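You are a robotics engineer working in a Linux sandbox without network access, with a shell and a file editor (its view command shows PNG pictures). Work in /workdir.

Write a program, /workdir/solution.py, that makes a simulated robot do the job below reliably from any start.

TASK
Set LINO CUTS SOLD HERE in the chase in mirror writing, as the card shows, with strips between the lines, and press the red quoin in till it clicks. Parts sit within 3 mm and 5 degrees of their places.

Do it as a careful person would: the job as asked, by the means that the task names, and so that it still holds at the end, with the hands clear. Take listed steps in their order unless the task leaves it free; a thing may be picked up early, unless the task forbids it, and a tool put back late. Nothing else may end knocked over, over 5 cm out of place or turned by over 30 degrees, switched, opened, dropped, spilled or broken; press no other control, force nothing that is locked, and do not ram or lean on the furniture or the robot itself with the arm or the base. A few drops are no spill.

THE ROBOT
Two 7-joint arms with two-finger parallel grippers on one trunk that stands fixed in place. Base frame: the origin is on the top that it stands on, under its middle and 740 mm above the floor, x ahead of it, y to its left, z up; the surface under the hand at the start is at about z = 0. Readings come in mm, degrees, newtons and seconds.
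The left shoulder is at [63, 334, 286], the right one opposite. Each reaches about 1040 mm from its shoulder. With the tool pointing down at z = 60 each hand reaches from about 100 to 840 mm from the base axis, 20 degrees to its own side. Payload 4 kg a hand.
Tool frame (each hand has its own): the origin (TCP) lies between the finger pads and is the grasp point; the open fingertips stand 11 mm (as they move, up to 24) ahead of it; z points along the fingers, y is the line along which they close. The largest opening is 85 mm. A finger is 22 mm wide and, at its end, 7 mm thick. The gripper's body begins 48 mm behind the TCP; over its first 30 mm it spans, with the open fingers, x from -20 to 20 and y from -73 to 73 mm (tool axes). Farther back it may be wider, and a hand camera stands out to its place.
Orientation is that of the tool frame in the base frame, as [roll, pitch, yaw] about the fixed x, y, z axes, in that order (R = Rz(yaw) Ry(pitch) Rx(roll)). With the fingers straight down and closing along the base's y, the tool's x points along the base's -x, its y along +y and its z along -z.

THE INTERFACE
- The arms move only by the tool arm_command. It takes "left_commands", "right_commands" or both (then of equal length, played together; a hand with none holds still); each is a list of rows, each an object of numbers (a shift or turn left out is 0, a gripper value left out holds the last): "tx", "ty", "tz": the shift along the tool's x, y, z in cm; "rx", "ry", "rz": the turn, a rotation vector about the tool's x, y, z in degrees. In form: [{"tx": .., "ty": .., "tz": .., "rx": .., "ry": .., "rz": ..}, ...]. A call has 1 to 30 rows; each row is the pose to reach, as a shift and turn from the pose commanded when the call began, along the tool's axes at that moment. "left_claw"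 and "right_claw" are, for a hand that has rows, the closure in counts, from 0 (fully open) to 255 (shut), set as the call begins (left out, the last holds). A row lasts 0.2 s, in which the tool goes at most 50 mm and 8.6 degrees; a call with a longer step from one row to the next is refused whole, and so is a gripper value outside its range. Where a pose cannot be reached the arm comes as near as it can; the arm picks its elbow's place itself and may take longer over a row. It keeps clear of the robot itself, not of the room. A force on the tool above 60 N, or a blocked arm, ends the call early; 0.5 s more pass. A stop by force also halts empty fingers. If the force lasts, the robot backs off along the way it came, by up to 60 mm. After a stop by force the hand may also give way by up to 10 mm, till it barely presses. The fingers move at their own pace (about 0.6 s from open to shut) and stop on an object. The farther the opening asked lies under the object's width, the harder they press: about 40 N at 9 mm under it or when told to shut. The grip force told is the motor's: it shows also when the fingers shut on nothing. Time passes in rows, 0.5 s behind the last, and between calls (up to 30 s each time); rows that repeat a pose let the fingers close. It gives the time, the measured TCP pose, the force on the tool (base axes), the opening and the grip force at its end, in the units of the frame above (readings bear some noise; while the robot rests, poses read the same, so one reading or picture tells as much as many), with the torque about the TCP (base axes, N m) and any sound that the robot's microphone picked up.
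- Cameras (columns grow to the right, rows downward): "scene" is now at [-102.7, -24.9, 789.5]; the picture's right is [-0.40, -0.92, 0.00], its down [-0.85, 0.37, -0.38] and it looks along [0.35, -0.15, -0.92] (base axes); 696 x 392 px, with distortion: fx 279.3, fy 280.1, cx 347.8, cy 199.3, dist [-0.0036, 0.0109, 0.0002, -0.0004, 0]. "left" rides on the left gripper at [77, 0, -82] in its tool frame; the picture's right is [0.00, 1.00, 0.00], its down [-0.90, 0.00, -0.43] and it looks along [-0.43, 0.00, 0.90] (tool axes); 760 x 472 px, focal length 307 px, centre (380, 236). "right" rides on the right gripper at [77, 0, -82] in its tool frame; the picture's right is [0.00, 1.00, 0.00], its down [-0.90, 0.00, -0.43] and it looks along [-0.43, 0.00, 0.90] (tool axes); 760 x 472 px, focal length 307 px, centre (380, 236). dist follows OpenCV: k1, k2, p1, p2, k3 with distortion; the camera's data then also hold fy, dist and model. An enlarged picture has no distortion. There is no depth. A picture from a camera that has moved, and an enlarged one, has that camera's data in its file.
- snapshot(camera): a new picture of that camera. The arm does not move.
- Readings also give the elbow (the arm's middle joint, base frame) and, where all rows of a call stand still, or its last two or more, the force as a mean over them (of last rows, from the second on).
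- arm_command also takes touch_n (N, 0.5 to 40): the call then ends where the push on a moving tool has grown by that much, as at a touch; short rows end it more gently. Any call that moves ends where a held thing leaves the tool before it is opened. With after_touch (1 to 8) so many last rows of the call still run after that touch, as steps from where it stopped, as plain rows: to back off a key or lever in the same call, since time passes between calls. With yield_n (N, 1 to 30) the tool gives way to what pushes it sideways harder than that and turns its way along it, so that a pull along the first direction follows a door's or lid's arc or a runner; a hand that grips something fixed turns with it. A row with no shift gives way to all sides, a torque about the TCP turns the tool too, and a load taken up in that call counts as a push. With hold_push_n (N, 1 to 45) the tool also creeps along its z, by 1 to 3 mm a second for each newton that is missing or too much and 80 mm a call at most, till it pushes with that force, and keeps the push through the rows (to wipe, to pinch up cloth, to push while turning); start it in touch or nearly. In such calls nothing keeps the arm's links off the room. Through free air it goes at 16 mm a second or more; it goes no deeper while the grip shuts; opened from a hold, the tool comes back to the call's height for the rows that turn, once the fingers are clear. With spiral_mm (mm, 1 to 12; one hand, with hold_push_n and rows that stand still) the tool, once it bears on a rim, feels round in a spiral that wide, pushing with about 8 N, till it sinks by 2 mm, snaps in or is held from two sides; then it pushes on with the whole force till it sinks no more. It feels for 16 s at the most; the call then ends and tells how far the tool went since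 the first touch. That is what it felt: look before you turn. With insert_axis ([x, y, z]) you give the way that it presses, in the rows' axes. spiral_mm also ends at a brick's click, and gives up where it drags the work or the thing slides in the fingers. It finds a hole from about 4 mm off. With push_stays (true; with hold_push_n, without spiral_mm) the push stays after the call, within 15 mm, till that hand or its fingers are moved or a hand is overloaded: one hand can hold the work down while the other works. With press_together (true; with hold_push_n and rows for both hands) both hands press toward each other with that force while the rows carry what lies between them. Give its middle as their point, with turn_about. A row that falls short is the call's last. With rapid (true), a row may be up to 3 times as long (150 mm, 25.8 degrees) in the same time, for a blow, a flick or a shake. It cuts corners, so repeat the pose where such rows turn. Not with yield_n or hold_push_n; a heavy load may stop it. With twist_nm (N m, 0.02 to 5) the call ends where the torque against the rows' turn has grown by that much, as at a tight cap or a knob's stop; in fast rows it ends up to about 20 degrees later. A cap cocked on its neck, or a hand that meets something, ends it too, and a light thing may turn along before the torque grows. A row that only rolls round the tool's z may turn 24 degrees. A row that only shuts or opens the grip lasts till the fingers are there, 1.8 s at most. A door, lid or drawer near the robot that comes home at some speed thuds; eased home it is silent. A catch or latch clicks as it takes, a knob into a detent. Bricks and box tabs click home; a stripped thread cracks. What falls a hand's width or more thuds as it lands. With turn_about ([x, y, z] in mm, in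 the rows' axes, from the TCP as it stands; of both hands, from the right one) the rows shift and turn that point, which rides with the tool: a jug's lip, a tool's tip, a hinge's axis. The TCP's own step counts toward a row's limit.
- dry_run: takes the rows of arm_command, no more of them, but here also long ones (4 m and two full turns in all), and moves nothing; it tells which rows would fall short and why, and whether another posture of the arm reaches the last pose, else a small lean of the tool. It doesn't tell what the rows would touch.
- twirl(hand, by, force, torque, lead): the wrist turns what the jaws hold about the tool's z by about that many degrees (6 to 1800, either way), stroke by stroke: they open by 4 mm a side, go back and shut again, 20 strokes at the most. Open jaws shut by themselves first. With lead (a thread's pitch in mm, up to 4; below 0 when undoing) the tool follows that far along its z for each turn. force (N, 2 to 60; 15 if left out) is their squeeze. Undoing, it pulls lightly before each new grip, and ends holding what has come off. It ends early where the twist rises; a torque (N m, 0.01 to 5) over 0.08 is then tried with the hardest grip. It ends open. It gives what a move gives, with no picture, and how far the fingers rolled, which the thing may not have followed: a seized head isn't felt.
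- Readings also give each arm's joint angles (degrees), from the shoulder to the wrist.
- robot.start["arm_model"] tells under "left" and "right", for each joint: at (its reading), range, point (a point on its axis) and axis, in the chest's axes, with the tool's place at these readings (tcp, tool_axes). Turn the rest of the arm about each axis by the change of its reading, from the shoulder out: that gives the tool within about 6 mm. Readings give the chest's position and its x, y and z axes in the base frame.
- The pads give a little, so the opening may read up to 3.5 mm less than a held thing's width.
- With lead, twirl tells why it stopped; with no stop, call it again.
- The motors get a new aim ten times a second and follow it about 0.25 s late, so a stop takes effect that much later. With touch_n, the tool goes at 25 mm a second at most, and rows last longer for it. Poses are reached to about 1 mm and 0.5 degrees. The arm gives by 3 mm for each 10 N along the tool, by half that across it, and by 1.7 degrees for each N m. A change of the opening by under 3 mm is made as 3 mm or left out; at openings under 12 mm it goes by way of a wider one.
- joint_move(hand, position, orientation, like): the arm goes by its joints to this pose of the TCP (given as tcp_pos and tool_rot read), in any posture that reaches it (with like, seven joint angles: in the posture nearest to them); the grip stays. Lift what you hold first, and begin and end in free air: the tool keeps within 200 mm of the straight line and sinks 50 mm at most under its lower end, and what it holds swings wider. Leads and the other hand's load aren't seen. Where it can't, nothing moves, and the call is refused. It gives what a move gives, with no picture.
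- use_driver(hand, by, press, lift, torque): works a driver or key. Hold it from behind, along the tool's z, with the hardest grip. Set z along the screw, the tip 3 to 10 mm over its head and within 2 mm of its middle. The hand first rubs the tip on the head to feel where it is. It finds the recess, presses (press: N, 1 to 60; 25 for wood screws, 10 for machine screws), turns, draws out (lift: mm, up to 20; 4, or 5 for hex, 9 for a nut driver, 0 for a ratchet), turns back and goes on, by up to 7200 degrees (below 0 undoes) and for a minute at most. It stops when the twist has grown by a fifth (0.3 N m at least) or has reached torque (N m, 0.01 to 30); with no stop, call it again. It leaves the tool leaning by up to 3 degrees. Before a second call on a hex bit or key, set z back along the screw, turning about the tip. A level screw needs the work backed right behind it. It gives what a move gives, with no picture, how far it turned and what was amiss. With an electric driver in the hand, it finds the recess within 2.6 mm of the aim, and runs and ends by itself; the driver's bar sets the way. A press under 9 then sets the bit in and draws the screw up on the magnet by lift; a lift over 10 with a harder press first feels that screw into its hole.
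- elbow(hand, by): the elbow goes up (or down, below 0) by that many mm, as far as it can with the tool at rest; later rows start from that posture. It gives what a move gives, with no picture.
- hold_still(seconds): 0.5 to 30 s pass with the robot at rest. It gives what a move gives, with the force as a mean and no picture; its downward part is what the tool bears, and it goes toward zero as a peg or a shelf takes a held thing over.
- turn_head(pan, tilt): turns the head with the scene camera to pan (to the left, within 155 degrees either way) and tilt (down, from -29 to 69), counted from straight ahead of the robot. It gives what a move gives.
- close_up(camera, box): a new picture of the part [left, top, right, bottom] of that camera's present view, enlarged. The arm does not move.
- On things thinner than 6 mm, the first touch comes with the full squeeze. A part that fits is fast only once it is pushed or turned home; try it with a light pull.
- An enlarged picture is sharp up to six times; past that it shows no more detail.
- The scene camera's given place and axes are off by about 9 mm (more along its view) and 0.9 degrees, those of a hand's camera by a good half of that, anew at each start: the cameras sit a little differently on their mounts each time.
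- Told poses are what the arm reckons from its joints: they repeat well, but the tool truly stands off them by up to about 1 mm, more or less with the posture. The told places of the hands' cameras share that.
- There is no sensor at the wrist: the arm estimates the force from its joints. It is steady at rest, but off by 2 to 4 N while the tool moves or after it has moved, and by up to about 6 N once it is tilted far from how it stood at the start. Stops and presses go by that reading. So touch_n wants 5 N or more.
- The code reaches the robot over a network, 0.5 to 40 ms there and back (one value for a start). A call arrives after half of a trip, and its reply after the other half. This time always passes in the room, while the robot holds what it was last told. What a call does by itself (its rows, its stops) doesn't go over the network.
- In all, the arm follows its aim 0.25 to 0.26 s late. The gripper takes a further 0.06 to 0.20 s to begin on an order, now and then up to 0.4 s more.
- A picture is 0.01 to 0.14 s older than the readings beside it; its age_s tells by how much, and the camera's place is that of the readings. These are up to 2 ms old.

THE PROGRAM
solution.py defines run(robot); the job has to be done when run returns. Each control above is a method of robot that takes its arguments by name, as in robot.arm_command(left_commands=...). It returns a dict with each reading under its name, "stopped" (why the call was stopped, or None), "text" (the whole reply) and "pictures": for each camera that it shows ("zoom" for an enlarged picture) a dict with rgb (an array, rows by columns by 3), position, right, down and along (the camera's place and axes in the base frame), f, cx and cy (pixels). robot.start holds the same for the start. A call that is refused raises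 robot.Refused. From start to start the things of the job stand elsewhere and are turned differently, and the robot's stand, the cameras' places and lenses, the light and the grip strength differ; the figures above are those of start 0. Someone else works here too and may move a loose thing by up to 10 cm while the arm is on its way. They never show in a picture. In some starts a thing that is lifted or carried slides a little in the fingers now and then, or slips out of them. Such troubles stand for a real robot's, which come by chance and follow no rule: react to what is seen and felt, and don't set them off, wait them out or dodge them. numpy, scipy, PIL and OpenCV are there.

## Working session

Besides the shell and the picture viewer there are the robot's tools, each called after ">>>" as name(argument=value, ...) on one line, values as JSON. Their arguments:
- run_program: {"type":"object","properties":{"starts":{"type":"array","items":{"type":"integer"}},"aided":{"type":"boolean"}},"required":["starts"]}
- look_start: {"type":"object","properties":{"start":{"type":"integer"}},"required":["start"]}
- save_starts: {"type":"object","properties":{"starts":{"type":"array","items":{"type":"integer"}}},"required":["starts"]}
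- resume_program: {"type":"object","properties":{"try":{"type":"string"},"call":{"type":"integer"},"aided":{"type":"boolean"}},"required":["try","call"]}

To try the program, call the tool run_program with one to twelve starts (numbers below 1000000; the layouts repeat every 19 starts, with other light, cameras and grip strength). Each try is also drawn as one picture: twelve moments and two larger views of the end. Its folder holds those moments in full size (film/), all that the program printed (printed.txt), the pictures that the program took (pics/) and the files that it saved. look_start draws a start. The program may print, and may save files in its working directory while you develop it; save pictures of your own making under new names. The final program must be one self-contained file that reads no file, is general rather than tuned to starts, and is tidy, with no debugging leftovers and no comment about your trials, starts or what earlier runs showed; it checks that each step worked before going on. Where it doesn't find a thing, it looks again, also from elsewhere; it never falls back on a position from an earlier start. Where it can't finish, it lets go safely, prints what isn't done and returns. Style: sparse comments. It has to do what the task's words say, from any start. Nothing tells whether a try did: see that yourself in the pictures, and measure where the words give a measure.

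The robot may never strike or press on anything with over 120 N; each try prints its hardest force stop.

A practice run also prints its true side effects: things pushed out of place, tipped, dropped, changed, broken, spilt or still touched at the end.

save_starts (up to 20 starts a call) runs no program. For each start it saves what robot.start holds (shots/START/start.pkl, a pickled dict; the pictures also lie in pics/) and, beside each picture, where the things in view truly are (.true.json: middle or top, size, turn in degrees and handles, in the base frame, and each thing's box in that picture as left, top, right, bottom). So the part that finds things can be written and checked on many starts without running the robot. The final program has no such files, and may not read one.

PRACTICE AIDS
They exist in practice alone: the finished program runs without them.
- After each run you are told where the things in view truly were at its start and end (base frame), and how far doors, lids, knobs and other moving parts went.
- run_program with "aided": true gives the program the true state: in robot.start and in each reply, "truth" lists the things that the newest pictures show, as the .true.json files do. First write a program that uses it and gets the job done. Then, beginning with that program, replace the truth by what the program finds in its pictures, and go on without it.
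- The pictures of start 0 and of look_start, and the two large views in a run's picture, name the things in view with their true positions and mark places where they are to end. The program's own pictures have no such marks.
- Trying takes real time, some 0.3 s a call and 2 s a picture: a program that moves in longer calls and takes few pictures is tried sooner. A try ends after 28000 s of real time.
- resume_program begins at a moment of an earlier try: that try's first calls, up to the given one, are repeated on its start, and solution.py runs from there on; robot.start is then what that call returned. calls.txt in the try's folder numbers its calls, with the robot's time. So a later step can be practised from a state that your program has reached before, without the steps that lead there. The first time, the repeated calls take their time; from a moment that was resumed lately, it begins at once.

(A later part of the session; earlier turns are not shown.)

```bash
cd /workdir; cat dev/src/d_arm.py dev/src/e_plan.py
```

```text
# ---------------------------------------------------------------- arms

class Camera:
    def __init__(self, robot, name, room, arm=None):
        self.robot, self.name, self.room, self.arm = robot, name, room, arm
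        self.fix, self.gains, self.wide, self.mount = np.zeros(6), None, None, None

    def view(self, reply, name):
        self.room.listen(reply)
        picture, gains = reply["pictures"][name], 1 if self.gains is None else self.gains
        if not self.arm:
            return View(picture, self.fix, gains, self.room)
        view = View(dict(picture, position=apply(self.arm.tool, CAMERA)), self.fix, gains, self.room)
        view.hide_fingers(self.arm.tool, self.arm.gap)
        return view

    def carrier(self):
        return self.arm.tool if self.arm else frame()

    def look(self):
        reply = self.robot.snapshot(camera=self.name)
        gains = white_balance(reply["pictures"][self.name]["rgb"])
        self.gains = self.gains if gains is None else gains
        self.wide = self.view(reply, self.name)
        self.mount = relative(self.carrier(), self.wide.told)
        return self.wide

    def enlarge(self, point, zoom):
        """A close-up of what lies around a point."""
        size = np.array(self.wide.rgb.shape[1::-1])
        half = size / np.clip(zoom, 1, 6) / 2
        middle = np.clip(self.wide.project(point, self.carrier() @ self.mount @ twist(self.fix)), half, size - half)
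        bounds = [int(round(value)) for value in np.r_[middle - half, middle + half]]
        return self.view(self.robot.close_up(camera=self.name, box=bounds), "zoom")


class Arm:
    def __init__(self, robot, side, room):
        self.robot, self.side, self.room = robot, side, room
        self.camera = Camera(robot, side, room, self)
        self.other = self.held = self.seen = None
        self.parked, self.calibrated, self.width, self.trail = False, False, 0.0, []
        self.read(robot.start)
        self.aim, self.at_rest = self.tool, self.bulk()

    def read(self, reply):
        def reading(name):
            return np.array(reply[f"{self.side}_{name}"], float)

        self.room.listen(reply)
        self.tool = frame(*reading("tcp_pos"), *reading("tool_rot")[::-1])
        self.gap, self.force, self.elbow = float(reading("finger_gap")), reading("contact_force"), reading("elbow")
        self.joints = reading("joint angles")
        self.flipped = self.joints[5] < 0
        self.last_joint = wrap(self.joints[6] + 180 * self.flipped) * (1 if self.side == "left" else -1)

    def rows(self, poses):
        steps = np.array([untwist(relative(self.aim, pose)) for pose in poses]) / [10, 10, 10, 1, 1, 1]
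        return [dict(zip(("tx", "ty", "tz", "rx", "ry", "rz"), step)) for step in steps.tolist()]

    def follow(self, poses, opening=None, **options):
        """Moves through the poses, a row each; why it was stopped, if it was."""
        if opening is not None:
            counts = np.interp(opening, (0, 11.2, 22, 32, 52, 85.2), (255, 220, 190, 160, 100, 0))
            options[f"{self.side}_claw"] = int(round(counts))
        self.parked = False
        for batch in np.array_split(np.array(poses), (len(poses) + 20) // 21):
            reply = self.robot.arm_command(**{f"{self.side}_commands": self.rows(batch)}, **options)
            self.read(reply)
            if self.held and self.gap < self.width - 4:
                kind, self.held, self.aim = self.held.kind, None, self.tool
                raise Trouble(f"the {kind} slipped out of the fingers")
            lag = untwist(relative(batch[-1], self.tool))
            pushing, short = "hold_push_n" in options, np.linalg.norm(lag[:3]) > 6 or np.linalg.norm(lag[3:]) > 3
            if reply["stopped"] or pushing or short:
                self.aim = self.tool
                return reply["stopped"] or not pushing and "fell short"
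            # The commanded pose is never told, so it is tracked and drawn toward the readings in free air.
            self.aim = batch[-1] @ twist(lag * (0 if "touch_n" in options else 0.25))
        return None

    def line(self, goals, step, start=None):
        """Poses along straight lines through the goals."""
        poses, state = [], state_of(self.aim if start is None else start)
        for goal in goals:
            end = state_of(goal)
            end[3] = state[3] + wrap(end[3] - state[3])
            poses, state = poses + list(between(state, end, step, min(7.5, step))), end
        return poses

    def grip(self, opening):
        self.follow([self.aim] * 3, opening)
        self.width = self.gap

    def tips_at(self, point):
        """The pose, turned as now, that has the lowest corner of the shut fingertips at the point's height."""
        shift = point - apply(self.aim, (0, 0, fingertip(0))) + (0, 0, 11 * abs(self.aim[2, 0]))
        return frame(*shift) @ self.aim

    def let_go(self, wider):
        self.held = None
        self.grip(self.gap + wider)

    def rise(self, height=55.0, opening=None):
        """Lifts the hand straight up until the fingers and what they hold are this high."""
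        lowest = apply(self.aim, self.shape()[self.shape()[:, 3] == 0, :3])[:, 2].min()
        if lowest < height - 1:
            self.follow(self.line([frame(z=height - lowest) @ self.aim], 12), opening)

    def see_held(self):
        """Measures how the part sits in the fingers: once it is gripped, and then how far it has slid down."""
        held, edges = self.held, part_edges(self.held.kind)
        view = self.camera.enlarge(apply(self.tool @ held.pose, (0, 0, 8)), 3.5 if held.kind in WIDTH else 1.6)
        if self.seen is None:
            pose, share = fit_part(view, held.kind, self.tool @ held.pose, (3, 2, 1, 0.6), GRIPPED)
        else:
            fits = [view.fit(edges, frame(z=-slide) @ view.pose @ self.seen, (0.7, 0.6), (0.05, 0.2, 1, 0, 0.3, 0.3))
                    for slide in range(8)]
            pose, share = fits[np.argmax([share - 0.01 * slide for slide, (_, share) in enumerate(fits)])]
        if share < 0.48:
            raise Trouble(f"the {held.kind} does not sit well in the fingers")
        self.seen, held.pose = relative(view.pose, pose), relative(self.tool, pose)

    def shape(self, opening=None):
        hand, held = hand_shape(self.gap if opening is None else opening), self.held
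        if held:
            points = np.vstack([corners(SIZE[held.kind]) * (share, 1, 1) for share in (1, 0.35)])
            hand = np.vstack([hand, np.c_[apply(held.pose, points), np.zeros(len(points))]])
        return hand

    def bulk(self):
        """The arm as it stands, as obstacles for the other one."""
        middles, radii = arm_shape(self.side, self.tool[None], self.elbow[None], self.shape())
        return [box(frame(*middle), 0, 0, radius + 25) for middle, radius in zip(middles[0], radii) if radius > 30]

    def obstacles(self, beside=None):
        return self.room.boxes(beside) + self.other.at_rest

    def room_at(self, poses, hand=None, beside=None):
        """For each pose, the least distance from the arm's limits and the least from any obstacle."""
        gaps = clearances(self.side, poses, self.shape() if hand is None else hand, self.obstacles(beside))
        return gaps[:, :LIMITS].min(1), gaps[:, LIMITS:].min(1)

    def detours(self, start, end):
        """Stops to try on a way: round the shoulder, round the chase, back the way the hand came, and at random."""
        hub = SHOULDER[self.side][:2] @ (1, 1j)
        ends = np.array([start[:2], end[:2]]) @ (1, 1j) - hub
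        middle = hub + abs(ends).mean() * np.exp(1j * np.angle(ends).mean())
        yield np.r_[middle.real, middle.imag, (start + end)[2:] / 2]
        if self.held:
            around = product((-105, 0, 105), (self.room.filled_to() - 50, -150, 180), [0])
            places = apply(self.room.chase, list(around))[:, :2]
            legs = np.linalg.norm(places[:, None] - [start[:2], end[:2]], axis=2)
            for index in np.argsort(legs.sum(1)):
                yield np.r_[places[index], (start + legs[index, 0] / legs[index].sum() * (end - start))[2:]]
        yield from (start + shift for shift in self.trail)
        random = np.random.default_rng(0)
        for spread in np.linspace(0.2, 2, 500):
            offset = spread * random.normal(size=6) * [90, 90, 60 * spread, 35, 10, 10]
            offset[2] = abs(offset[2])
            yield start + random.uniform(-0.2, 1.2, 3).clip(0, 1)[[0, 0, 0, 1, 2, 2]] * (end - start) + offset

    def route(self, goal, opening, shunned=()):
        """The states at the corners of a free way to the goal that carries nothing over what is shunned; or None."""
        start, end = state_of(self.aim), state_of(goal)
        _, bearings, lasts, _ = posture(self.side, np.array([self.aim, goal]))
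        turn = bearings[1] - bearings[0] - lasts[1] + self.last_joint + wrap(lasts[0] - self.last_joint)
        end[3] = start[3] + turn + wrap(end[3] - start[3] - turn)
        hand, obstacles = self.shape(max(self.gap, opening or 0)), self.obstacles()

        def gaps(poses):
            aside = [box_distance(apply(inverse, poses[:, :3, 3]), low, high) - margin
                     for inverse, low, high, margin in shunned]
            return np.column_stack([clearances(self.side, poses, hand, obstacles), *aside])

        allowed = np.minimum(gaps(np.array([self.aim, goal])).min(0), 0) - 1

        def free(poses):
            return (gaps(poses) >= allowed).all()

        def extend(ways, stop):
            nearest = sorted(ways[1:], key=lambda way: np.linalg.norm(way[-1] - stop))[:2]
            return next((way + [stop] for way in ways[:1] + nearest if free(between(way[-1], stop, 22))), None)

        if free(between(start, end, 22)):
            return [start, end]
        trees = [[start]], [[end]]
        for stop in self.detours(start, end):
            if free(poses_of(stop[None])):
                ways = [extend(tree, stop) for tree in trees]
                if all(ways):
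                    return ways[0] + ways[1][-2::-1]
                for tree, way in zip(trees, ways):
                    tree += [way] if way else []
        return None

    def travel(self, goal, opening=None):
        stops = self.held and self.route(goal, opening, self.room.shunned()) or self.route(goal, opening)
        if stops is None:
            raise Blocked(f"the {self.side} hand finds no free way")
        self.trail = [stop - stops[-1] for stop in stops[-2::-1]]
        poses = np.vstack([between(a, b, 35) for a, b in zip(stops, stops[1:])] + [[goal]])
        # The elbow wanders as the hand moves, so it is put back up: more often near the wall or with a leaning hand.
        rows = int(np.interp(self.room.off_wall(SHOULDER[self.side]), (150, 350, 550), (3, 6, 20)))
        rows = min(rows, 5) if poses[:, 2, 2].max() > -0.9 else rows
        for batch in np.array_split(poses, (len(poses) + rows - 1) // rows):
            self.raise_elbow(30 + 2 * rows)
            stopped = self.follow(batch, opening)
            if stopped:
                raise Blocked(f"the {self.side} hand was stopped on its way: {stopped}")
        self.raise_elbow(30 + 2 * rows)

    def raise_elbow(self, leeway):
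        if np.linalg.norm(posture(self.side, self.tool[None])[0][0] - self.elbow) > leeway:
            self.read(self.robot.elbow(hand=self.side, by=300))
        swing, lift, spin, bend, roll, pitch, last = self.joints
        # An upright upper arm may have spun about itself, or the wrist flipped over; either would run into a stop.
        spun = abs(spin) > 80 and abs(lift) < 30
        if spun and self.tool[2, 3] > 130 or self.flipped and self.tool[2, 3] > 300:
            angles = Rotation.from_matrix(self.aim[:3, :3]).as_euler("xyz", degrees=True)
            roll, last = wrap(np.add((roll, last), 180 * self.flipped))
            like = [swing - spin, lift * np.cos(np.radians(spin)), 0, bend, roll, abs(pitch), last]
            with suppress(self.robot.Refused):
                self.read(self.robot.joint_move(hand=self.side, position=self.aim[:3, 3].tolist(),
                                                orientation=angles.tolist(), like=[float(angle) for angle in like]))

    def get_clear(self):
        """Shifts the hand, without turning it, the shortest way to where the whole arm has room."""
        shifts = np.array(sorted(product(range(-180, 181, 30), repeat=3), key=np.linalg.norm))
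        ways = state_of(self.aim) + np.c_[shifts, 0 * shifts][:, None] * np.linspace(0, 1, 5)[:, None]
        gaps = clearances(self.side, poses_of(ways.reshape(-1, 6)), self.shape(), self.obstacles())
        lack = np.minimum(gaps.reshape(len(shifts), 5, -1), 0)
        steady = (np.diff(lack, axis=1) > -0.5).all((1, 2))
        best = np.where(steady, lack[:, -1].sum(1), -np.inf).argmax()
        stopped = best and self.follow(between(ways[best, 0], ways[best, -1], 20))
        if stopped:
            raise Blocked(f"the {self.side} arm is hemmed in")

    def travel_to_best(self, goals, costs, opening=None):
        """Goes to the cheapest of the goals that it can get to; whether there was one."""
        reach, room = self.room_at(goals, self.shape(opening))
        costs = np.asarray(costs) + 30 * ramp(-reach, -40, 0) + 30 * ramp(-room, -20, 0)
        for index in [index for index in np.argsort(costs) if min(reach[index], room[index]) > 0][:5]:
            try:
                self.travel(goals[index], opening)
                return True
            except Blocked:
                self.rise()
        return False

    def face(self, point, distance, yaw=None, slope=8):
        """Brings the hand's camera to look down at a point, about `slope` off the vertical."""
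        goals, costs = [], []
        yaw = state_of(self.aim)[3] if yaw is None else yaw
        for turn, pitch, more in product(range(-180, 180, 15), (15, 0, -15, -30, 30), (0, 60, 140)):
            pose = frame(yaw=yaw + turn, pitch=pitch) @ DOWN
            pose[:3, 3] = point - apply(pose, CAMERA + GAZE * (distance + more))
            if pose[2, 3] > 80:
                goals.append(pose)
                costs.append(0.6 * abs(turn) + abs(18 - pitch - slope) + more / 3)
        return self.travel_to_best(goals, costs, 85)

    def park(self):
        """Raises the hand and swings it out of the way of the other arm and of the scene camera."""
        if self.parked:
            return
        self.rise()
        outward = 1 if self.side == "left" else -1
        goals, costs = [], []
        perches = ((400, 380, 0), (290, 400, 0), (290, 470, 0), (750, 470, -40), (880, 470, -60))
        for bearing, turn, (radius, height, pitch) in product(range(75, -40, -5), (0, -90, 90, 180), perches):
            swing = frame(*SHOULDER[self.side][:2], height, outward * bearing)
            goals.append(swing @ frame(x=radius, pitch=pitch) @ frame(yaw=180 + turn) @ DOWN)
            spin = abs(wrap(state_of(goals[-1])[3] - state_of(self.aim)[3]))
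            costs.append(-3 * bearing + (height + abs(radius - 400) / 2 + spin) / 10)
        if not self.travel_to_best(goals, costs):
            raise Blocked(f"the {self.side} arm cannot get out of the way")
        self.parked, self.at_rest = True, self.bulk()


# ---------------------------------------------------------------- what goes where, and how it is held

HOVER, PRESS, MOST_LEAN, NO_WAY = 42.0, 0.7, 62.0, 1000


class Slot:
    """A part's place in the chase, with all before it pushed up to the head and the right side."""

    def __init__(self, kind, x, y, ends_line=False):
        self.kind, self.x, self.y, self.ends_line = kind, x, y, ends_line
        self.pose, self.setback = frame(x, y, BED), 19.0 if kind == "strip" else 0.0

    def way_in(self):
        """Poses of the part in the chase: it comes down with room to spare and slides up to its neighbours."""
        x, y = self.x, self.y - self.setback
        if self.kind in WIDTH and not self.ends_line:
            return [frame(x - 3, y - 3, 30), frame(x - 3, y - 3, BED + 1), frame(x + PRESS, y + PRESS, BED + 1),
                    frame(x, y, BED)]
        if self.kind in WIDTH:
            level = RIM + 2.5
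            return [frame(x - 3, y - 2.5, 30), frame(x - 3, y - 2.5, level), frame(x + PRESS, y - 2.5, level),
                    frame(x + PRESS / 2, y - 2.5, BED + 1), frame(x + PRESS / 2, y + PRESS, BED + 1), frame(x, y, BED)]
        if self.kind == "quoin":
            level = RIM + 2.5
            return [frame(x, y - 3, 32), frame(x, y - 3, level), frame(x, y + 1 + PRESS, level), frame(x, y, level),
                    frame(x, y, BED + 4)]
        return [frame(x - 2.5, y, 32), frame(x - 2.5, y, RIM + 4), frame(x - 2.5, y, RIM, pitch=4.5),
                frame(x + PRESS / 2, y, RIM, pitch=4.5), frame(x + PRESS / 2, y, RIM - 5), frame(x, y, BED)]


def layout():
    slots, y = [], INNER[1]
    for line in LINES:
        if slots:
            slots.append(Slot("strip", INNER[0] - 50, y - 8))
            y -= 16
        x = INNER[0]
        for index, letter in enumerate(line, 1):
            slots.append(Slot(letter, x - WIDTH[letter] / 2, y - 15, index == len(line)))
            x -= WIDTH[letter]
        y -= 30
    return slots + [Slot("quoin", 0, (y - INNER[1]) / 2)]


class Grip:
    """A way to hold a part: the tool's pose in the part's frame, the width held and the opening before."""

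    def __init__(self, part, tips, width, spare, cost):
        self.part, self.width, self.opening, self.cost = part, width, width + 2 * spare, cost
        self.pose = tips @ DOWN @ frame(z=-fingertip(width))

    def tools(self, pose):
        return [frame(z=height) @ pose @ self.pose for height in (0, HOVER / 2, HOVER)]


def setting_grips(part, lean):
    """Grips that keep the fingers above the rim and off the letter beside."""
    kind, grips = part.kind, []
    flips = (0, 180) if kind in SYMMETRIC else (0,)
    for flip, yaw, pitch, spare in product(flips, (0, 180), {lean, -lean}, (12, 8, 5)):
        slope = np.sin(np.radians(pitch))
        if kind in WIDTH:
            x, z, width = min(0, WIDTH[kind] / 2 - 13.5 - 8 * max(slope, 0)), RIM - BED + 1 + 11 * abs(slope), 30
        else:
            x, z, width = (0, 4 + 5 * abs(slope), 16) if kind == "strip" else (0, KNOB[2] - 7, KNOB[1])
        tips = frame(yaw=flip) @ frame(x, 0, z, pitch=pitch) @ frame(yaw=yaw)
        grips.append((flip, Grip(part, tips, width, spare, 12 - spare)))
    return grips


def fetching_grips(part):
    """Any grip that will do to shift an upright part, leaning if need be."""
    kind, grips = part.kind, []
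    length, depth, height = KNOB if kind == "quoin" else SIZE[kind]
    sides = [(0, depth), (180, depth)] + [(90, length), (270, length)] * (kind in WIDTH)
    skews = (0, -14, 14) if kind in WIDTH else (0,)
    shifts = (0, -25, 25) if kind == "strip" else (0,) if part.stands_on_table() else (0, -7, 7)
    pitches, rolls = range(-60, 61, 10), (0, -10, 10)
    for (yaw, width), skew, x, pitch, roll, spare in product(sides, skews, shifts, pitches, rolls, (12, 7)):
        low = 11 * abs(np.sin(np.radians(pitch))) + (width / 2 + spare + 7) * abs(np.sin(np.radians(roll)))
        z = max(height - (11 if part.stands_on_table() else 6), low + 2)
        cost = abs(pitch) + 3 * abs(roll) + 2 * abs(skew) + abs(x) / 2 + 2 * (12 - spare)
        if z < height - 4:
            grips.append(Grip(part, frame(x, 0, z, yaw + skew, pitch, roll), width, spare, cost))
    return grips


def turning_grips(part):
    """Grips on a tipped part, from above or leaning far enough to turn it over."""
    kind, grips = part.kind, []
    length, depth, height = part.solids()[-1]
    axes = [(frame(), depth), (frame(yaw=90), length), (frame(roll=90), height)]
    backs = dict(quoin=(0,), strip=(3,)).get(kind, (0, 4))
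    for (axis, width), pitch, flip, back, spare in product(axes, range(-180, 180, 15), (0, 180), backs, (12, 7)):
        tips = frame(z=height / 2) @ axis @ frame(pitch=pitch) @ frame(z=back, yaw=flip)
        if kind == "quoin" and width == length:
            if abs(pitch) > 90:
                continue
            tips = frame(z=11 * abs(tips[2, 0])) @ tips
        placed = part.pose @ tips
        if width < 60 and abs(placed[2, 1]) < 0.5 and slant(placed) < MOST_LEAN:
            cost = slant(placed) / 2 + 40 * placed[2, 0] + 2 * (12 - spare) + 3 * back
            grips.append(Grip(part, tips, width, spare, cost))
    return grips


def landings(grip):
    """The stances in which this grip can lay its part down, no more tipped than it is now."""
    part, options = grip.part, stances(grip.part.kind)
    if part.kind == "strip" and part.turns_needed():
        # A strip is too long to be held by its ends: it is tilted until it rolls over when let go.
        options.append(frame(z=7) @ stance("strip", roll=40))
    return [Part(part.kind, option) for option in options
            if slant(option @ grip.pose @ DOWN) < MOST_LEAN and slant(option) < slant(part.pose) + 45]


def settled(kind, pose):
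    """The part once it has been let go at this pose."""
    return Part(kind, pose, sure=False) if slant(pose) > 45 else Part(kind, frame(*pose[:2, 3], 0, yaw_of(pose)))


def strain(arm, grips, poses, beside, opening=None):
    """How hard it is to be at these parts' poses with these grips; infinite where the arm cannot."""
    result = np.zeros(len(grips))
    openings = np.array([grip.opening if opening is None else grip.width + opening for grip in grips])
    for value in np.unique(openings):
        chosen = np.flatnonzero(openings == value)
        tools = np.array([grips[index].tools(poses[index]) for index in chosen])
        gaps = arm.room_at(tools.reshape(-1, 4, 4), hand_shape(value), beside)
        reach, room = np.reshape(gaps, (2, len(chosen), -1)).min(2)
        costs = 25 * ramp(-reach, -60, 0) + 10 * ramp(-room, -3, 0)
        result[chosen] = np.where(np.minimum(reach, room) > 0, costs, np.inf)
    return result
```

```bash
cd /workdir; sed -n 1,330p dev/src/f_job.py
```

```text
# ---------------------------------------------------------------- the job

class Job:
    def __init__(self, robot):
        self.robot, self.room = robot, Room()
        self.left, self.right = self.arms = [Arm(robot, side, self.room) for side in ("left", "right")]
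        self.left.other, self.right.other = self.right, self.left
        self.scene, self.active = Camera(robot, "scene", self.room), self.left
        self.slots, self.unclear, self.vain, self.failed, self.restarts = layout(), [], [], [], 0

    # -- finding things

    def see_board(self, camera, view, name):
        pose, score = find_board(view, name)
        if name == "card" and 0.2 < score < 0.75:
            pose, score = find_board(camera.enlarge(apply(pose, (0, 60, 100)), view.grain(pose[:3, 3]) / 1.2), name)
        if score > dict(card=0.45, sheet=0.58)[name]:
            self.room.boards[name] = pose

    def map_room(self):
        room, view = self.room, self.scene.look()
        for name in BOARDS:
            self.see_board(self.scene, view, name)
        if room.boards:
            room.wall, room.outline = find_wall(view, room.boards), table_outline(view)
        return view

    def get_bearings(self):
        room = self.room
        for pan, tilt in ((0, 62), (-30, 55), (30, 55), (0, 45)):
            self.robot.turn_head(pan=pan, tilt=tilt)
            view = self.map_room()
            room.chase = find_chase(view) if room.chase is None else room.chase
            if room.chase is not None and "sheet" in room.boards:
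                break
        else:
            raise Trouble("the chase and the instruction sheet were not both found")
        for arm in self.arms:
            arm.get_clear()
            arm.at_rest = arm.bulk()
        for arm in self.arms:
            arm.park()
        self.map_room()
        self.calibrate_cameras()
        self.find_card()

    def calibrate_cameras(self):
        """Finds how the cameras truly sit, with the chase as the gauge; it must not move meanwhile."""
        room = self.room
        self.find_chase_again()
        before = find_chase(self.scene.enlarge(room.chase[:3, 3], 1.6), room.chase)
        for arm in self.arms:
            arm.calibrated = room.off_wall(SHOULDER[arm.side]) > 250 and self.calibrate_hand(arm)
        if not any(arm.calibrated for arm in self.arms):
            raise Trouble("neither hand's camera gets a steady view of the chase")
        self.clear_hands()
        view = self.scene.enlarge(room.chase[:3, 3], 1.6)
        after = find_chase(view, room.chase)
        if after is not None:
            if before is not None and apart(before, after) > 6:
                raise Trouble("the chase was moved while it was measured")
            self.scene.fix = calibrate([view], [after], room.chase)[0]
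            self.map_room()

    def find_card(self):
        sheet = self.room.boards["sheet"]
        for arm, x in product(self.arms[::-1], (330, 220)):
            if "card" not in self.room.boards:
                self.use(arm)
                if arm.face(apply(sheet, (x, -20, 60)), 420, yaw_of(sheet) + 90):
                    self.see_board(arm.camera, arm.camera.look(), "card")

    def calibrate_hand(self, arm):
        """Corrects a hand's camera from views of the empty chase from all sides; whether they agree."""
        self.use(arm)
        offset = self.room.chase[:3, 3] - SHOULDER[arm.side]
        outward, views, seen = np.degrees(np.arctan2(offset[1], offset[0])), [], []
        for turn, distance in ((50, 260), (120, 190), (180, 310), (240, 190), (310, 240)):
            if arm.face(self.room.chase[:3, 3], distance, outward + turn):
                view = arm.camera.look()
                chase = find_chase(view, self.room.chase)
                if chase is not None:
                    views.append(view), seen.append(chase)
                    self.room.chase = chase
        if len(views) < 3:
            return False
        fix, chase, misfit = calibrate(views, seen)
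        if misfit < 0.6:
            arm.camera.fix, self.room.chase = fix, chase
        return misfit < 0.6

    def find_chase_again(self):
        self.clear_hands()
        chase = find_chase(self.scene.look(), None, self.room.filled_to())
        self.room.chase = self.room.chase if chase is None else chase

    def plausible(self, point):
        """Whether a point is on the table, within an arm's length, and not one that was surveyed in vain."""
        return (cv2.pointPolygonTest(self.room.outline, (float(point[0]), float(point[1])), True) > 8
                and any(np.linalg.norm(point - shoulder) < 1090 for shoulder in SHOULDER.values())
                and all(np.linalg.norm(point - other) > 30 for other in self.vain))

    def accounted(self, name, point):
        """Whether a spot of colour belongs to a known part; a strip's fringe may pass for wood."""
        return any(part.distance(point) < (11 if colour_of(part.kind) == name else 5 if part.stands_on_table() else -99)
                   for part in self.room.loose)

    def refresh(self, view):
        """Finds anew the known parts that a view shows from near by; those that it found."""
        room = self.room
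        room.loose = [part for part in room.loose if view.from_above(part.middle(), 2, 2.5)["table"].mean() < 0.6]
        near = [part for part in room.loose if view.grain(part.middle()) < 1.1 and view.shows(part.middle())[0]]
        return [part for part in near if part.sure and find_again(view, part)]

    def identify_stray(self, view, name, point):
        """The missing part that lies at a spot, tipped over or on the chase; or None."""
        room, kinds = self.room, tuple(kind for kind in self.missing() if colour_of(kind) == name)
        if not 0 < len(kinds) < 3:
            return None
        quoin = Part("quoin", room.chase @ self.slots[-1].pose)
        if name == "quoin" and quoin.distance(point) < 11:
            return quoin if len(self.remaining()) == 1 and sits_at(view, name, quoin.pose) else None
        part = identify(view, kinds, point, BED) if on_chase(room.chase, point) else None
        if part:
            return Part(part.kind, part.pose, room.lies_level(part))
        _, share, pose, kind = lyings([view], kinds, point, room.floors(point))[0]
        return Part(kind, pose, sure=False) if share > 0.4 else None

    def survey(self, part):
        """Makes sure how a tipped or stray part lies, with views from above and from three sides."""
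        point, views = part.middle(), []
        arm = self.face(point, 190)
        if arm:
            views, yaw = [arm.camera.look()], state_of(arm.aim)[3]
            views += [arm.camera.look() for turn in (0, 120, 240) if arm.face(point, 190, yaw + turn, 33)]
        self.room.loose.remove(part)
        kinds = [kind for kind in self.missing() if colour_of(kind) == colour_of(part.kind)]
        found = views and kinds and locate(views, kinds, point)
        if found:
            self.room.loose.append(found)
        else:
            self.vain.append(point)

    def look_around(self, camera):
        """Brings the list of loose parts up to date with all that a camera shows."""
        room, view = self.room, camera.look()
        self.refresh(view)
        closes, doubtful = [], []
        for name, point in spots(view, (room.outline.min(0), room.outline.max(0)), room.chase):
            wanted = self.plausible(point) and (name != "quoin" or name in self.missing())
            if not wanted or view.grain(point) > (2 if camera.arm else 5.5) or self.accounted(name, point):
                continue
            ring = point + (35 if name == "wood" else 70) * np.array([(1, 0, 0), (-1, 0, 0), (0, 1, 0), (0, -1, 0)])
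            close = next((close for close in closes if close.shows(ring).all()), None)
            if close is None:
                close = camera.enlarge(point, view.grain(point) / 0.7)
                closes.append(close)
            part = None if on_chase(room.chase, point) else identify(close, kinds_of(name), point)
            if part and not on_chase(room.chase, part.outline(), -2).any():
                room.loose = [other for other in room.loose if apart(other.pose, part.pose) > 14] + [part]
            doubtful.append((name, point, close))
        self.unclear = []
        for name, point, close in doubtful:
            if not self.accounted(name, point):
                part = self.identify_stray(close, name, point)
                room.loose += [part] if part else []
                self.unclear += [] if part else [point]

    def balance(self):
        """For each kind, how many more parts are needed than are known."""
        counts = Counter(slot.kind for slot in self.remaining())
        counts.subtract(part.kind for part in self.room.loose)
        return counts

    def missing(self):
        return list(+self.balance())

    def surplus(self):
        """The loose parts of which there seem to be too many, so that one may have been misread."""
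        return [part for part in self.room.loose if self.balance()[part.kind] < 0]

    def face(self, point, distance):
        """The arm that has brought its camera over a point, or None."""
        for arm in sorted(self.arms, key=lambda arm: abs(np.linalg.norm(point - SHOULDER[arm.side]) - 500)
                          + 400 * (not arm.calibrated) + 80 * (arm is not self.active)):
            self.use(arm)
            if arm.face(point, distance):
                return arm
        return None

    def hiding_places(self):
        """Places on the table that the scene camera does not see, those near the chase first."""
        bare, points = table_map(self.scene.look())
        hidden = points[::8, ::8][cv2.blur(bare.astype(np.float32), (9, 9))[::8, ::8] < 0.3]
        hidden = [point for point in hidden if self.plausible(point) and self.room.off_wall(point) > 150]
        return sorted(hidden, key=lambda point: np.linalg.norm(point - self.room.chase[:3, 3]))

    def search(self):
        """Looks for the missing parts, first with the scene camera and then with the hands."""
        self.clear_hands()
        self.look_around(self.scene)
        places, visited = self.unclear + self.hiding_places() if self.missing() else [], []
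        while self.missing():
            left = [point for point in [part.middle() for part in self.surplus()] + places
                    if all(np.linalg.norm(point - other) > 110 for other in visited)]
            if not left:
                return self.start_over(f"no {self.missing()[0]} was found")
            visited.append(left[0])
            arm = self.face(left[0], 260)
            if arm:
                doubted = [part for part in self.surplus() if part.distance(left[0]) < 110]
                self.room.loose = [part for part in self.room.loose if part not in doubted]
                self.look_around(arm.camera)

    def start_over(self, reason):
        """Forgets all that is known of the loose parts, unless that has not helped before."""
        self.restarts += 1
        if self.restarts > 2:
            raise Lost(reason)
        self.room.loose, self.vain, self.room.doubt = [], [], DOUBT

    # -- handling parts

    def use(self, arm):
        arm.other.park()
        self.active = arm

    def clear_hands(self):
        self.active.park()
        self.active.other.park()

    def slot_plans(self, part, slot):
        """(cost, arm, grip, flip) for each way to hold a part in its slot, leaning only if the slot needs it."""
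        for lean in (0, 6, 12, 18):
            flips, grips = zip(*setting_grips(part, lean))
            goals, plans = [self.room.chase @ frame(slot.x, slot.y - slot.setback, BED, flip) for flip in flips], []
            for arm in (arm for arm in self.arms if arm.calibrated):
                costs = strain(arm, grips, goals, self.room.chase, 6) + 12 * (arm is not self.active)
                plans += [(cost + grip.cost + self.penalty(arm, grip, goal), arm, grip, flip)
                          for cost, grip, flip, goal in zip(costs, grips, flips, goals) if np.isfinite(cost)]
            if plans:
                return plans
        raise Lost(f"no hand reaches the place of the {slot.kind}")

    def setting_plans(self, part, slot):
        """Those of the slot's plans with which the part can be taken from where it lies."""
        plans, ready = [], part.sure and self.room.lies_level(part)
        for arm, group in groupby(self.slot_plans(part, slot) if ready else [], lambda plan: plan[1]):
            costs, _, grips, flips = zip(*group)
            costs += strain(arm, grips, [part.pose] * len(grips), part)
            plans += [(cost + self.penalty(arm, grip, part.pose), arm, grip, flip)
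                      for cost, grip, flip in zip(costs, grips, flips) if np.isfinite(cost)]
        return plans

    def fetching_plans(self, part, turns):
        """(cost, arm, grip, stance) for each way to take a part and lay it down so that it needs so many more turns."""
        grips, plans = turning_grips(part) if part.turns_needed() else fetching_grips(part), []
        for arm in self.arms:
            for cost, grip in zip(strain(arm, grips, [part.pose] * len(grips), part), grips):
                if np.isfinite(cost):
                    cost += grip.cost + self.penalty(arm, grip, part.pose) + 150 * (not arm.calibrated)
                    plans += [(cost + slant(lying.pose @ grip.pose @ DOWN) / 2, arm, grip, lying.pose)
                              for lying in landings(grip) if lying.turns_needed() == turns]
        return plans

    def penalty(self, arm, grip, pose):
        """Ways to hold a part at a pose that are like those that have failed there are tried last."""
        tool = pose @ grip.pose
        return sum(60 for side, failed in self.failed if side == arm.side and apart(failed, tool) < 15
                   and np.linalg.norm(untwist(relative(failed, tool))[3:]) < 15)

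    def free_places(self, kind):
        """Bare places on the table with room for such a part, those near the chase first."""
        bare, points = table_map(self.scene.look())
        room, needed = cv2.distanceTransform(bare, cv2.DIST_L2, 5)[::5, ::5] * 5, 50 if kind in WIDTH else 75
        places = [point for point in points[::5, ::5][room > needed]
                  if all(part.distance(point) > needed for part in self.room.loose)]
        return sorted(places, key=lambda point: np.linalg.norm(point - self.room.chase[:3, 3]))[:200:2]

    def prospects(self, part):
        """How hard it is to take the next step with a part that lies so."""
        slot = next((slot for slot in self.remaining() if slot.kind == part.kind), None)
        if part.turns_needed():
            plans = self.fetching_plans(part, part.turns_needed() - 1)
        else:
            plans = self.setting_plans(part, slot) if slot else [[0]]
        return min((plan[0] for plan in plans), default=np.inf)

    def resting_places(self, arm, grip, lying, places):
        """(cost, pose) for some poses on the table to which this grip can bring its part."""
        poses = [frame(*place, yaw) @ lying for place in places for yaw in range(0, 360, 30)]
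        costs = strain(arm, [grip] * len(poses), poses, grip.part) + np.arange(len(poses)) // 12
        found = []
        for index in [index for index in np.argsort(costs) if np.isfinite(costs[index])][:120:2]:
            onward = min(self.prospects(settled(grip.part.kind, poses[index])), NO_WAY)
            found.append((costs[index] + onward, poses[index]))
            if sum(cost < NO_WAY for cost, _ in found) > 7:
                break
        return found

    def fetch(self, parts):
        """Stands one of the parts up, or shifts it to where an arm can go on with it; whether there is a way."""
        self.clear_hands()
        places = self.free_places(parts[0].kind)
        for turns in range(3):
            plans = [plan for part in parts for plan in self.fetching_plans(part, turns)]
            for _, arm, grip, lying in sorted(plans, key=lambda plan: plan[0])[:12]:
                found = [(cost, pose) for cost, pose in self.resting_places(arm, grip, lying, places) if cost < NO_WAY]
                if found:
                    if self.approach(arm, grip):
                        self.pick(arm, grip)
                        self.put_down(arm, found)
                    return True
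        return False

    def bring_near(self, parts):
        """Fetches one of the parts; if all are hemmed in, goes nearer to the boards or shifts a neighbour."""
        room = self.room
        for part in parts:
            if not part.sure:
                return self.survey(part)
        if self.fetch(parts):
            return
        neighbours = [other for other in room.loose if other.sure and other not in parts
                      and any(apart(other.pose, part.pose) < 90 for part in parts)]
        if any(self.fetch([other]) for other in neighbours):
            return
        room.doubt -= 4.5
```

```bash
cd /workdir; sed -n 330,600p dev/src/f_job.py; cat dev/build.py dev/mockall.sh
```

```text
        room.doubt -= 4.5
        if room.doubt < -5:
            self.start_over(f"no hand can get at the {parts[0].kind}")

    def approach(self, arm, grip):
        """Brings the open hand over a part and looks; whether the grip can be made as planned."""
        part, planned = grip.part, grip.part.pose
        self.use(arm)
        self.failed.append((arm.side, planned @ grip.pose))
        arm.travel(grip.tools(planned)[-1], grip.opening)
        view = arm.camera.look()
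        found = part in self.refresh(view)
        hidden = part in self.room.loose and part.stands_on_table() and not view.unscreened(part.outline()).all()
        if not found and not hidden:
            self.room.loose = [other for other in self.room.loose if other is not part]
            self.look_around(arm.camera)
            return False
        self.failed.pop()
        shift, turn = np.linalg.norm(untwist(relative(planned, part.pose)).reshape(2, 3), axis=1)
        if shift > 20 or turn > 10:
            return False
        return min(gap.min() for gap in arm.room_at(grip.tools(part.pose), hand_shape(grip.opening), part)) > -1

    def pick(self, arm, grip):
        part = grip.part
        low, _, high = grip.tools(part.pose)
        self.failed.append((arm.side, low))
        self.room.loose.remove(part)
        arm.follow(arm.line([frame(z=-HOVER / 3) @ high], 12))
        stopped = arm.follow(arm.line([low], 4.5), touch_n=8)
        if stopped:
            raise Trouble(f"the fingers met something on their way down to the {part.kind}")
        arm.grip(max(grip.width - 12, 0))
        if not -5 < arm.gap - grip.width < 8:
            arm.let_go(grip.opening - arm.gap)
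            raise Trouble(f"the fingers did not close squarely on the {part.kind}")
        arm.held, arm.seen = Part(part.kind, relative(arm.tool, part.pose)), None
        self.failed.pop()

    def put_down(self, arm, places):
        held = arm.held
        arm.rise(HOVER)
        goals = [frame(z=HOVER) @ pose @ np.linalg.inv(held.pose) for _, pose in places]
        if not places or not arm.travel_to_best(goals, [cost for cost, _ in places]):
            raise Trouble(f"there is no way to put the {held.kind} down")
        low = frame(z=-HOVER) @ arm.aim
        arm.follow(arm.line([frame(z=12) @ low], 10))
        arm.follow(arm.line([low], 2), touch_n=6)
        reached = min((pose for _, pose in places), key=lambda pose: abs(pose - low @ held.pose).sum())
        self.room.loose.append(settled(held.kind, reached))
        arm.let_go(12)
        arm.rise()

    def see_chase(self, view, slot):
        """Finds the chase anew, most truly at the slot."""
        edges = chase_edges(self.room.filled_to())
        rough, _ = view.fit(edges, self.room.chase, (6, 3))
        chase, share = view.fit(edges, rough, (2, 1.2), (5, 5, 0.3, 0.3, 0.3, 3))
        ends, _, _, visible = view.edge_points(edges[edges[:, 3] != 0], chase, 1.2)
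        if share < 0.42 or len(ends) < 0.6 * visible.sum():
            raise Trouble("the chase is not where it was")
        self.room.chase = frame(*apply(chase, (slot.x, slot.y, RIM))[:2], 0, yaw_of(chase)) @ frame(-slot.x, -slot.y)
        return self.room.chase

    def place(self, arm, slot, flip):
        def tool(pose):
            return self.room.chase @ pose @ frame(yaw=flip) @ np.linalg.inv(arm.held.pose)

        arm.see_held()
        arm.rise(HOVER)
        arm.travel(tool(frame(slot.x - 3, slot.y - slot.setback - 3, HOVER)))
        self.failed.append((arm.side, arm.aim))
        self.see_chase(arm.camera.look(), slot)
        arm.see_held()
        first, *tools = [tool(pose) for pose in slot.way_in()]
        arm.follow(arm.line([first], 8))
        for force in (12, 18, 24):
            stopped = arm.follow(arm.line(tools, 2.5), touch_n=force)
            now, goal = (apply(pose, arm.held.pose[:3, 3]) for pose in (arm.tool, tools[-1]))
            if now[2] < BED + 2.3 or slot.kind != "strip" and (not stopped or now[2] < BED + 5):
                self.failed.pop()
                arm.let_go(8)
                return arm.rise(HOVER)
            if now[2] > RIM - 1.2:
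                break
            # It has entered but rubs, and the hand has given way; or a strip's free end has caught on the rim.
            shift = now - goal + 2 * (slot.kind == "strip") * self.room.chase[:3, 0]
            tools = [frame(*shift) @ tools[-1], frame(*shift[:2]) @ tools[-1]]
        raise Trouble(f"the {slot.kind} met something on its way in")

    def push_strip(self, arm, slot, setback):
        """Slides the strip up to the line with the thin ends of the shut fingers, and draws them well back."""
        def tips(back, z=BED + 7):
            return arm.tips_at(apply(self.room.chase, (0, slot.y - 15 - back, z)))

        arm.follow(arm.line([tips(setback + 7, 34)], 6), 0)
        stopped = arm.follow(arm.line([tips(setback + 7), tips(6)], 4), touch_n=10)
        if not stopped:
            arm.follow(arm.line([tips(-2)], 1), touch_n=8)
        away = frame(*-9 * self.room.chase[:3, 1]) @ arm.aim
        arm.follow(arm.line([away], 4) + [away] + arm.line([frame(z=HOVER) @ away], 10, away), touch_n=25)

    def press_quoin(self, arm, slot):
        """Presses on the quoin's knob with the shut fingers, harder each time, until it clicks and stays in."""
        top = arm.tips_at(apply(self.room.chase @ slot.pose, (0, 0, KNOB[2])))
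        for _ in range(3):
            arm.follow(arm.line([frame(z=16) @ top], 6) + [frame(z=16) @ top] * 3, 0)
            arm.follow(arm.line([top], 1.5), touch_n=6)
            for force in (18, 27, 36, 45, 45):
                arm.follow([arm.aim] * 12, hold_push_n=force, insert_axis=(-arm.aim[2, :3]).tolist())
                if self.room.locked:
                    break
            # The arm has given under the push, which is eased off slowly.
            arm.follow(arm.line([frame(z=force / 2 + 3) @ arm.aim], force / 30))
            arm.rise()
            if self.room.locked:
                return
        raise Trouble("the quoin does not click in")

    def misplaced(self, arm, slots):
        """The slots whose part is not seen in place, neither from here nor from two other sides."""
        for turn in (None, 60, -120):
            middle = apply(self.room.chase, np.mean([slot.pose[:3, 3] for slot in slots], axis=0))
            if turn is None or arm.face(middle, 210, state_of(arm.aim)[3] + turn):
                view = arm.camera.look()
                slots = [slot for slot in slots if not sits_at(view, slot.kind, self.see_chase(view, slot) @ slot.pose)]
            if not slots:
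                break
        return slots

    def finish(self, arm, slot, setback):
        """Pushes a strip or the quoin home, and checks that the part sits in its place."""
        if slot.kind == "quoin":
            self.press_quoin(arm, slot)
        for _ in range(3 if slot.kind == "strip" else 1):
            over = arm.aim
            if slot.kind == "strip":
                self.push_strip(arm, slot, setback)
            if not self.misplaced(arm, [slot]):
                return self.room.done.append(slot)
            arm.travel(frame(z=15) @ over)
        raise Trouble(f"the {slot.kind} does not sit in its place")

    def lies_ready(self, part, slot):
        """Whether a part lies in its place, or in the chase so that it only has to be pushed home."""
        place = relative(self.room.chase @ slot.pose, part.pose)
        (x, y, z), turn = place[:3, 3], abs(yaw_of(place))
        turn = min(turn, 180 - turn) if slot.kind in SYMMETRIC else turn
        leeway, most_turn = (2.5, 4.5) if slot.kind in WIDTH else (4.5, 11)
        behind = slot.y + INNER[1] - 32 if slot.kind == "strip" else leeway
        return (part.kind == slot.kind and max(turn, slant(place)) < most_turn
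                and abs(x) < leeway and -behind < y < leeway and z < leeway + 1.5)

    def finish_in_place(self, part, slot):
        room = self.room
        _, arm, grip, flip = min(self.slot_plans(part, slot), key=lambda plan: plan[0])
        setback = max(slot.y - relative(room.chase, part.pose)[1, 3], 0)
        self.use(arm)
        arm.travel(room.chase @ frame(slot.x, slot.y - setback, HOVER, flip) @ grip.pose)
        self.see_chase(arm.camera.look(), slot)
        room.loose.remove(part)
        self.finish(arm, slot, setback)

    def advance(self, slot):
        """Sets the slot's part, or else takes a step toward it."""
        if self.missing():
            return self.search()
        parts = self.room.strays()[:1] or [part for part in self.room.loose if part.kind == slot.kind]
        plans = [plan for part in parts if part.kind == slot.kind for plan in self.setting_plans(part, slot)]
        if self.lies_ready(parts[0], slot) and not (plans and slot.kind in WIDTH):
            return self.finish_in_place(parts[0], slot)
        if not plans:
            return self.bring_near(parts)
        _, arm, grip, flip = min(plans, key=lambda plan: plan[0])
        if self.approach(arm, grip):
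            self.pick(arm, grip)
            self.place(arm, slot, flip)
            self.finish(arm, slot, slot.setback)

    def empty_hand(self):
        arm = self.active
        if arm.held:
            arm.rise(HOVER)
            now = Part(arm.held.kind, arm.tool @ arm.held.pose)
            grip = Grip(now, frame(), arm.width, 7, 0)
            grip.pose, places = np.linalg.inv(arm.held.pose), self.free_places(now.kind)
            options = [self.resting_places(arm, grip, lying.pose, places) for lying in landings(grip)]
            self.put_down(arm, sum(options, []))
        arm.rise()

    def take_stock(self):
        """After a mishap: empties the hand, and finds the chase, what is set in it and the loose parts anew."""
        room = self.room
        self.empty_hand()
        self.find_chase_again()
        self.look_around(self.scene)
        arm = self.face(room.chase[:3, 3], 240)
        if arm and arm.calibrated:
            latest = [slot for slot in room.done if slot.y < room.filled_to() + 20]
            wrong = self.misplaced(arm, latest) if latest else []
            room.done = [slot for slot in room.done if slot not in wrong]
            room.loose = [part for part in room.loose if part not in room.strays()]
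            self.look_around(arm.camera)

    def inspect(self):
        """Looks the locked forme over and takes the hands away."""
        room = self.room
        arm = self.face(room.chase[:3, 3], 240) or self.active
        wrong = self.misplaced(arm, [slot for slot in self.slots if slot.kind != "strip"])
        self.clear_hands()
        if not room.locked:
            room.done.remove(self.slots[-1])
            raise Trouble("the quoin has come loose")
        if wrong:
            room.done = [slot for slot in room.done if slot not in wrong]
            raise Lost("not every part is in its place")

    def remaining(self):
        return [slot for slot in self.slots if slot not in self.room.done]

    def work(self):
        tries, ready, shaken = Counter(), False, False
        while True:
            slot = next(iter(self.remaining()), None)
            tries[slot] += 1 if ready else 6
            if tries[slot] > 30:
                raise Lost("too many tries have failed")
            try:
                if not ready:
                    self.get_bearings()
                    tries.clear()
                elif shaken:
                    self.take_stock()
                elif slot:
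                    self.room.doubt = DOUBT if tries[slot] == 1 else self.room.doubt
                    self.advance(slot)
                else:
                    return self.inspect()
                ready, shaken = True, False
            except Trouble as trouble:
                print(f"Trying again: {trouble}.")
                shaken = True

    def give_up(self):
        for step in (self.empty_hand, self.clear_hands):
            with suppress(Trouble, Lost, self.robot.Refused):
                if self.room.wall is not None and self.room.chase is not None:
                    step()


def run(robot):
    job = Job(robot)
    try:
        job.work()
        print("Done: the lines are set and the quoin has clicked in.")
    except (Trouble, Lost, robot.Refused) as trouble:
        job.give_up()
        print(f"Not done: {trouble}. Not in place: {', '.join(slot.kind for slot in job.remaining()) or 'nothing'}.")
import glob,sys
s=''.join(open(f).read() for f in sorted(glob.glob('/workdir/dev/src/*.py')))
for extra in sys.argv[1:]: s+='\n\n'+open('/workdir/dev/'+extra+'.py').read()
compile(s,'solution.py','exec'); open('/workdir/solution.py','w').write(s); print(len(s.splitlines()),'lines')
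export OMP_NUM_THREADS=1 OPENBLAS_NUM_THREADS=1
cd /workdir; a=""; b=""; i=0
for x in "$@"; do if [ $((i%2)) = 0 ]; then a="$a $x"; else b="$b $x"; fi; i=$((i+1)); done
python3 dev/mock.py $a > /tmp/a.txt 2>&1 &
python3 dev/mock.py $b > /tmp/b.txt 2>&1; wait
cat /tmp/a.txt /tmp/b.txt | sed -e 's/park\[ *135. *-\?610. *400. *-\?15.\]//g' -e 's/\[-\?0. -\?0. -\?0.\]//g' | cut -c1-600 | sort -n
```

```bash
cd /workdir; python3 dev/build.py debug; time bash dev/mockall.sh 2 13 9 12
```

```text
1995 lines
2 [  0. -30. -30.] [ 0. 30.  0.] park[799. 200. 470.  80.] park[ 164. -716.  380.   15.] cal5 rL/20 rL rI rN rO rs rC rU rT rS rs rs rS rO/50 rO rL/20 rL rD rs/10 rs - rE rR - - | rows 2464 calls 304 cpu 19
9 [ 30. -30.   0.] [-30.   0.   0.] park[784. 136. 470.  75.] park[ 164. -716.  380.   15.] cal5 rL rI/20 rI rN rO rs rC rC rU rT/20 rT rS rs rS/10 rS rO/60 rO rL rD rs - rE - - rq/22 rq | rows 2713 calls 331 cpu 24
12 [ -0. -30.   0.] [ 0. 30.  0.] park[927. 177. 470.  80.] park[ 164. -716.  380.   15.] cal5 rL rI/20 rI rN rO rs rC rU rT rS rs rS rO/30 rO rL/50 rL rD rs rH rE rR - - | rows 2348 calls 309 cpu 23
13   park[333. 231. 400.  70.] park[ 164. -716.  380.   15.] cal5 cal5 rL rI lN rO rs lC/10 rC rU rT rS rs lS rO lL rD ls - rE lR - rq | rows 2456 calls 335 cpu 15
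real	0m42.922s
user	1m20.113s
sys	0m0.987s
```

```bash
cd /workdir; cp -r dev/src dev/src_029
```

```text
(no output)
```

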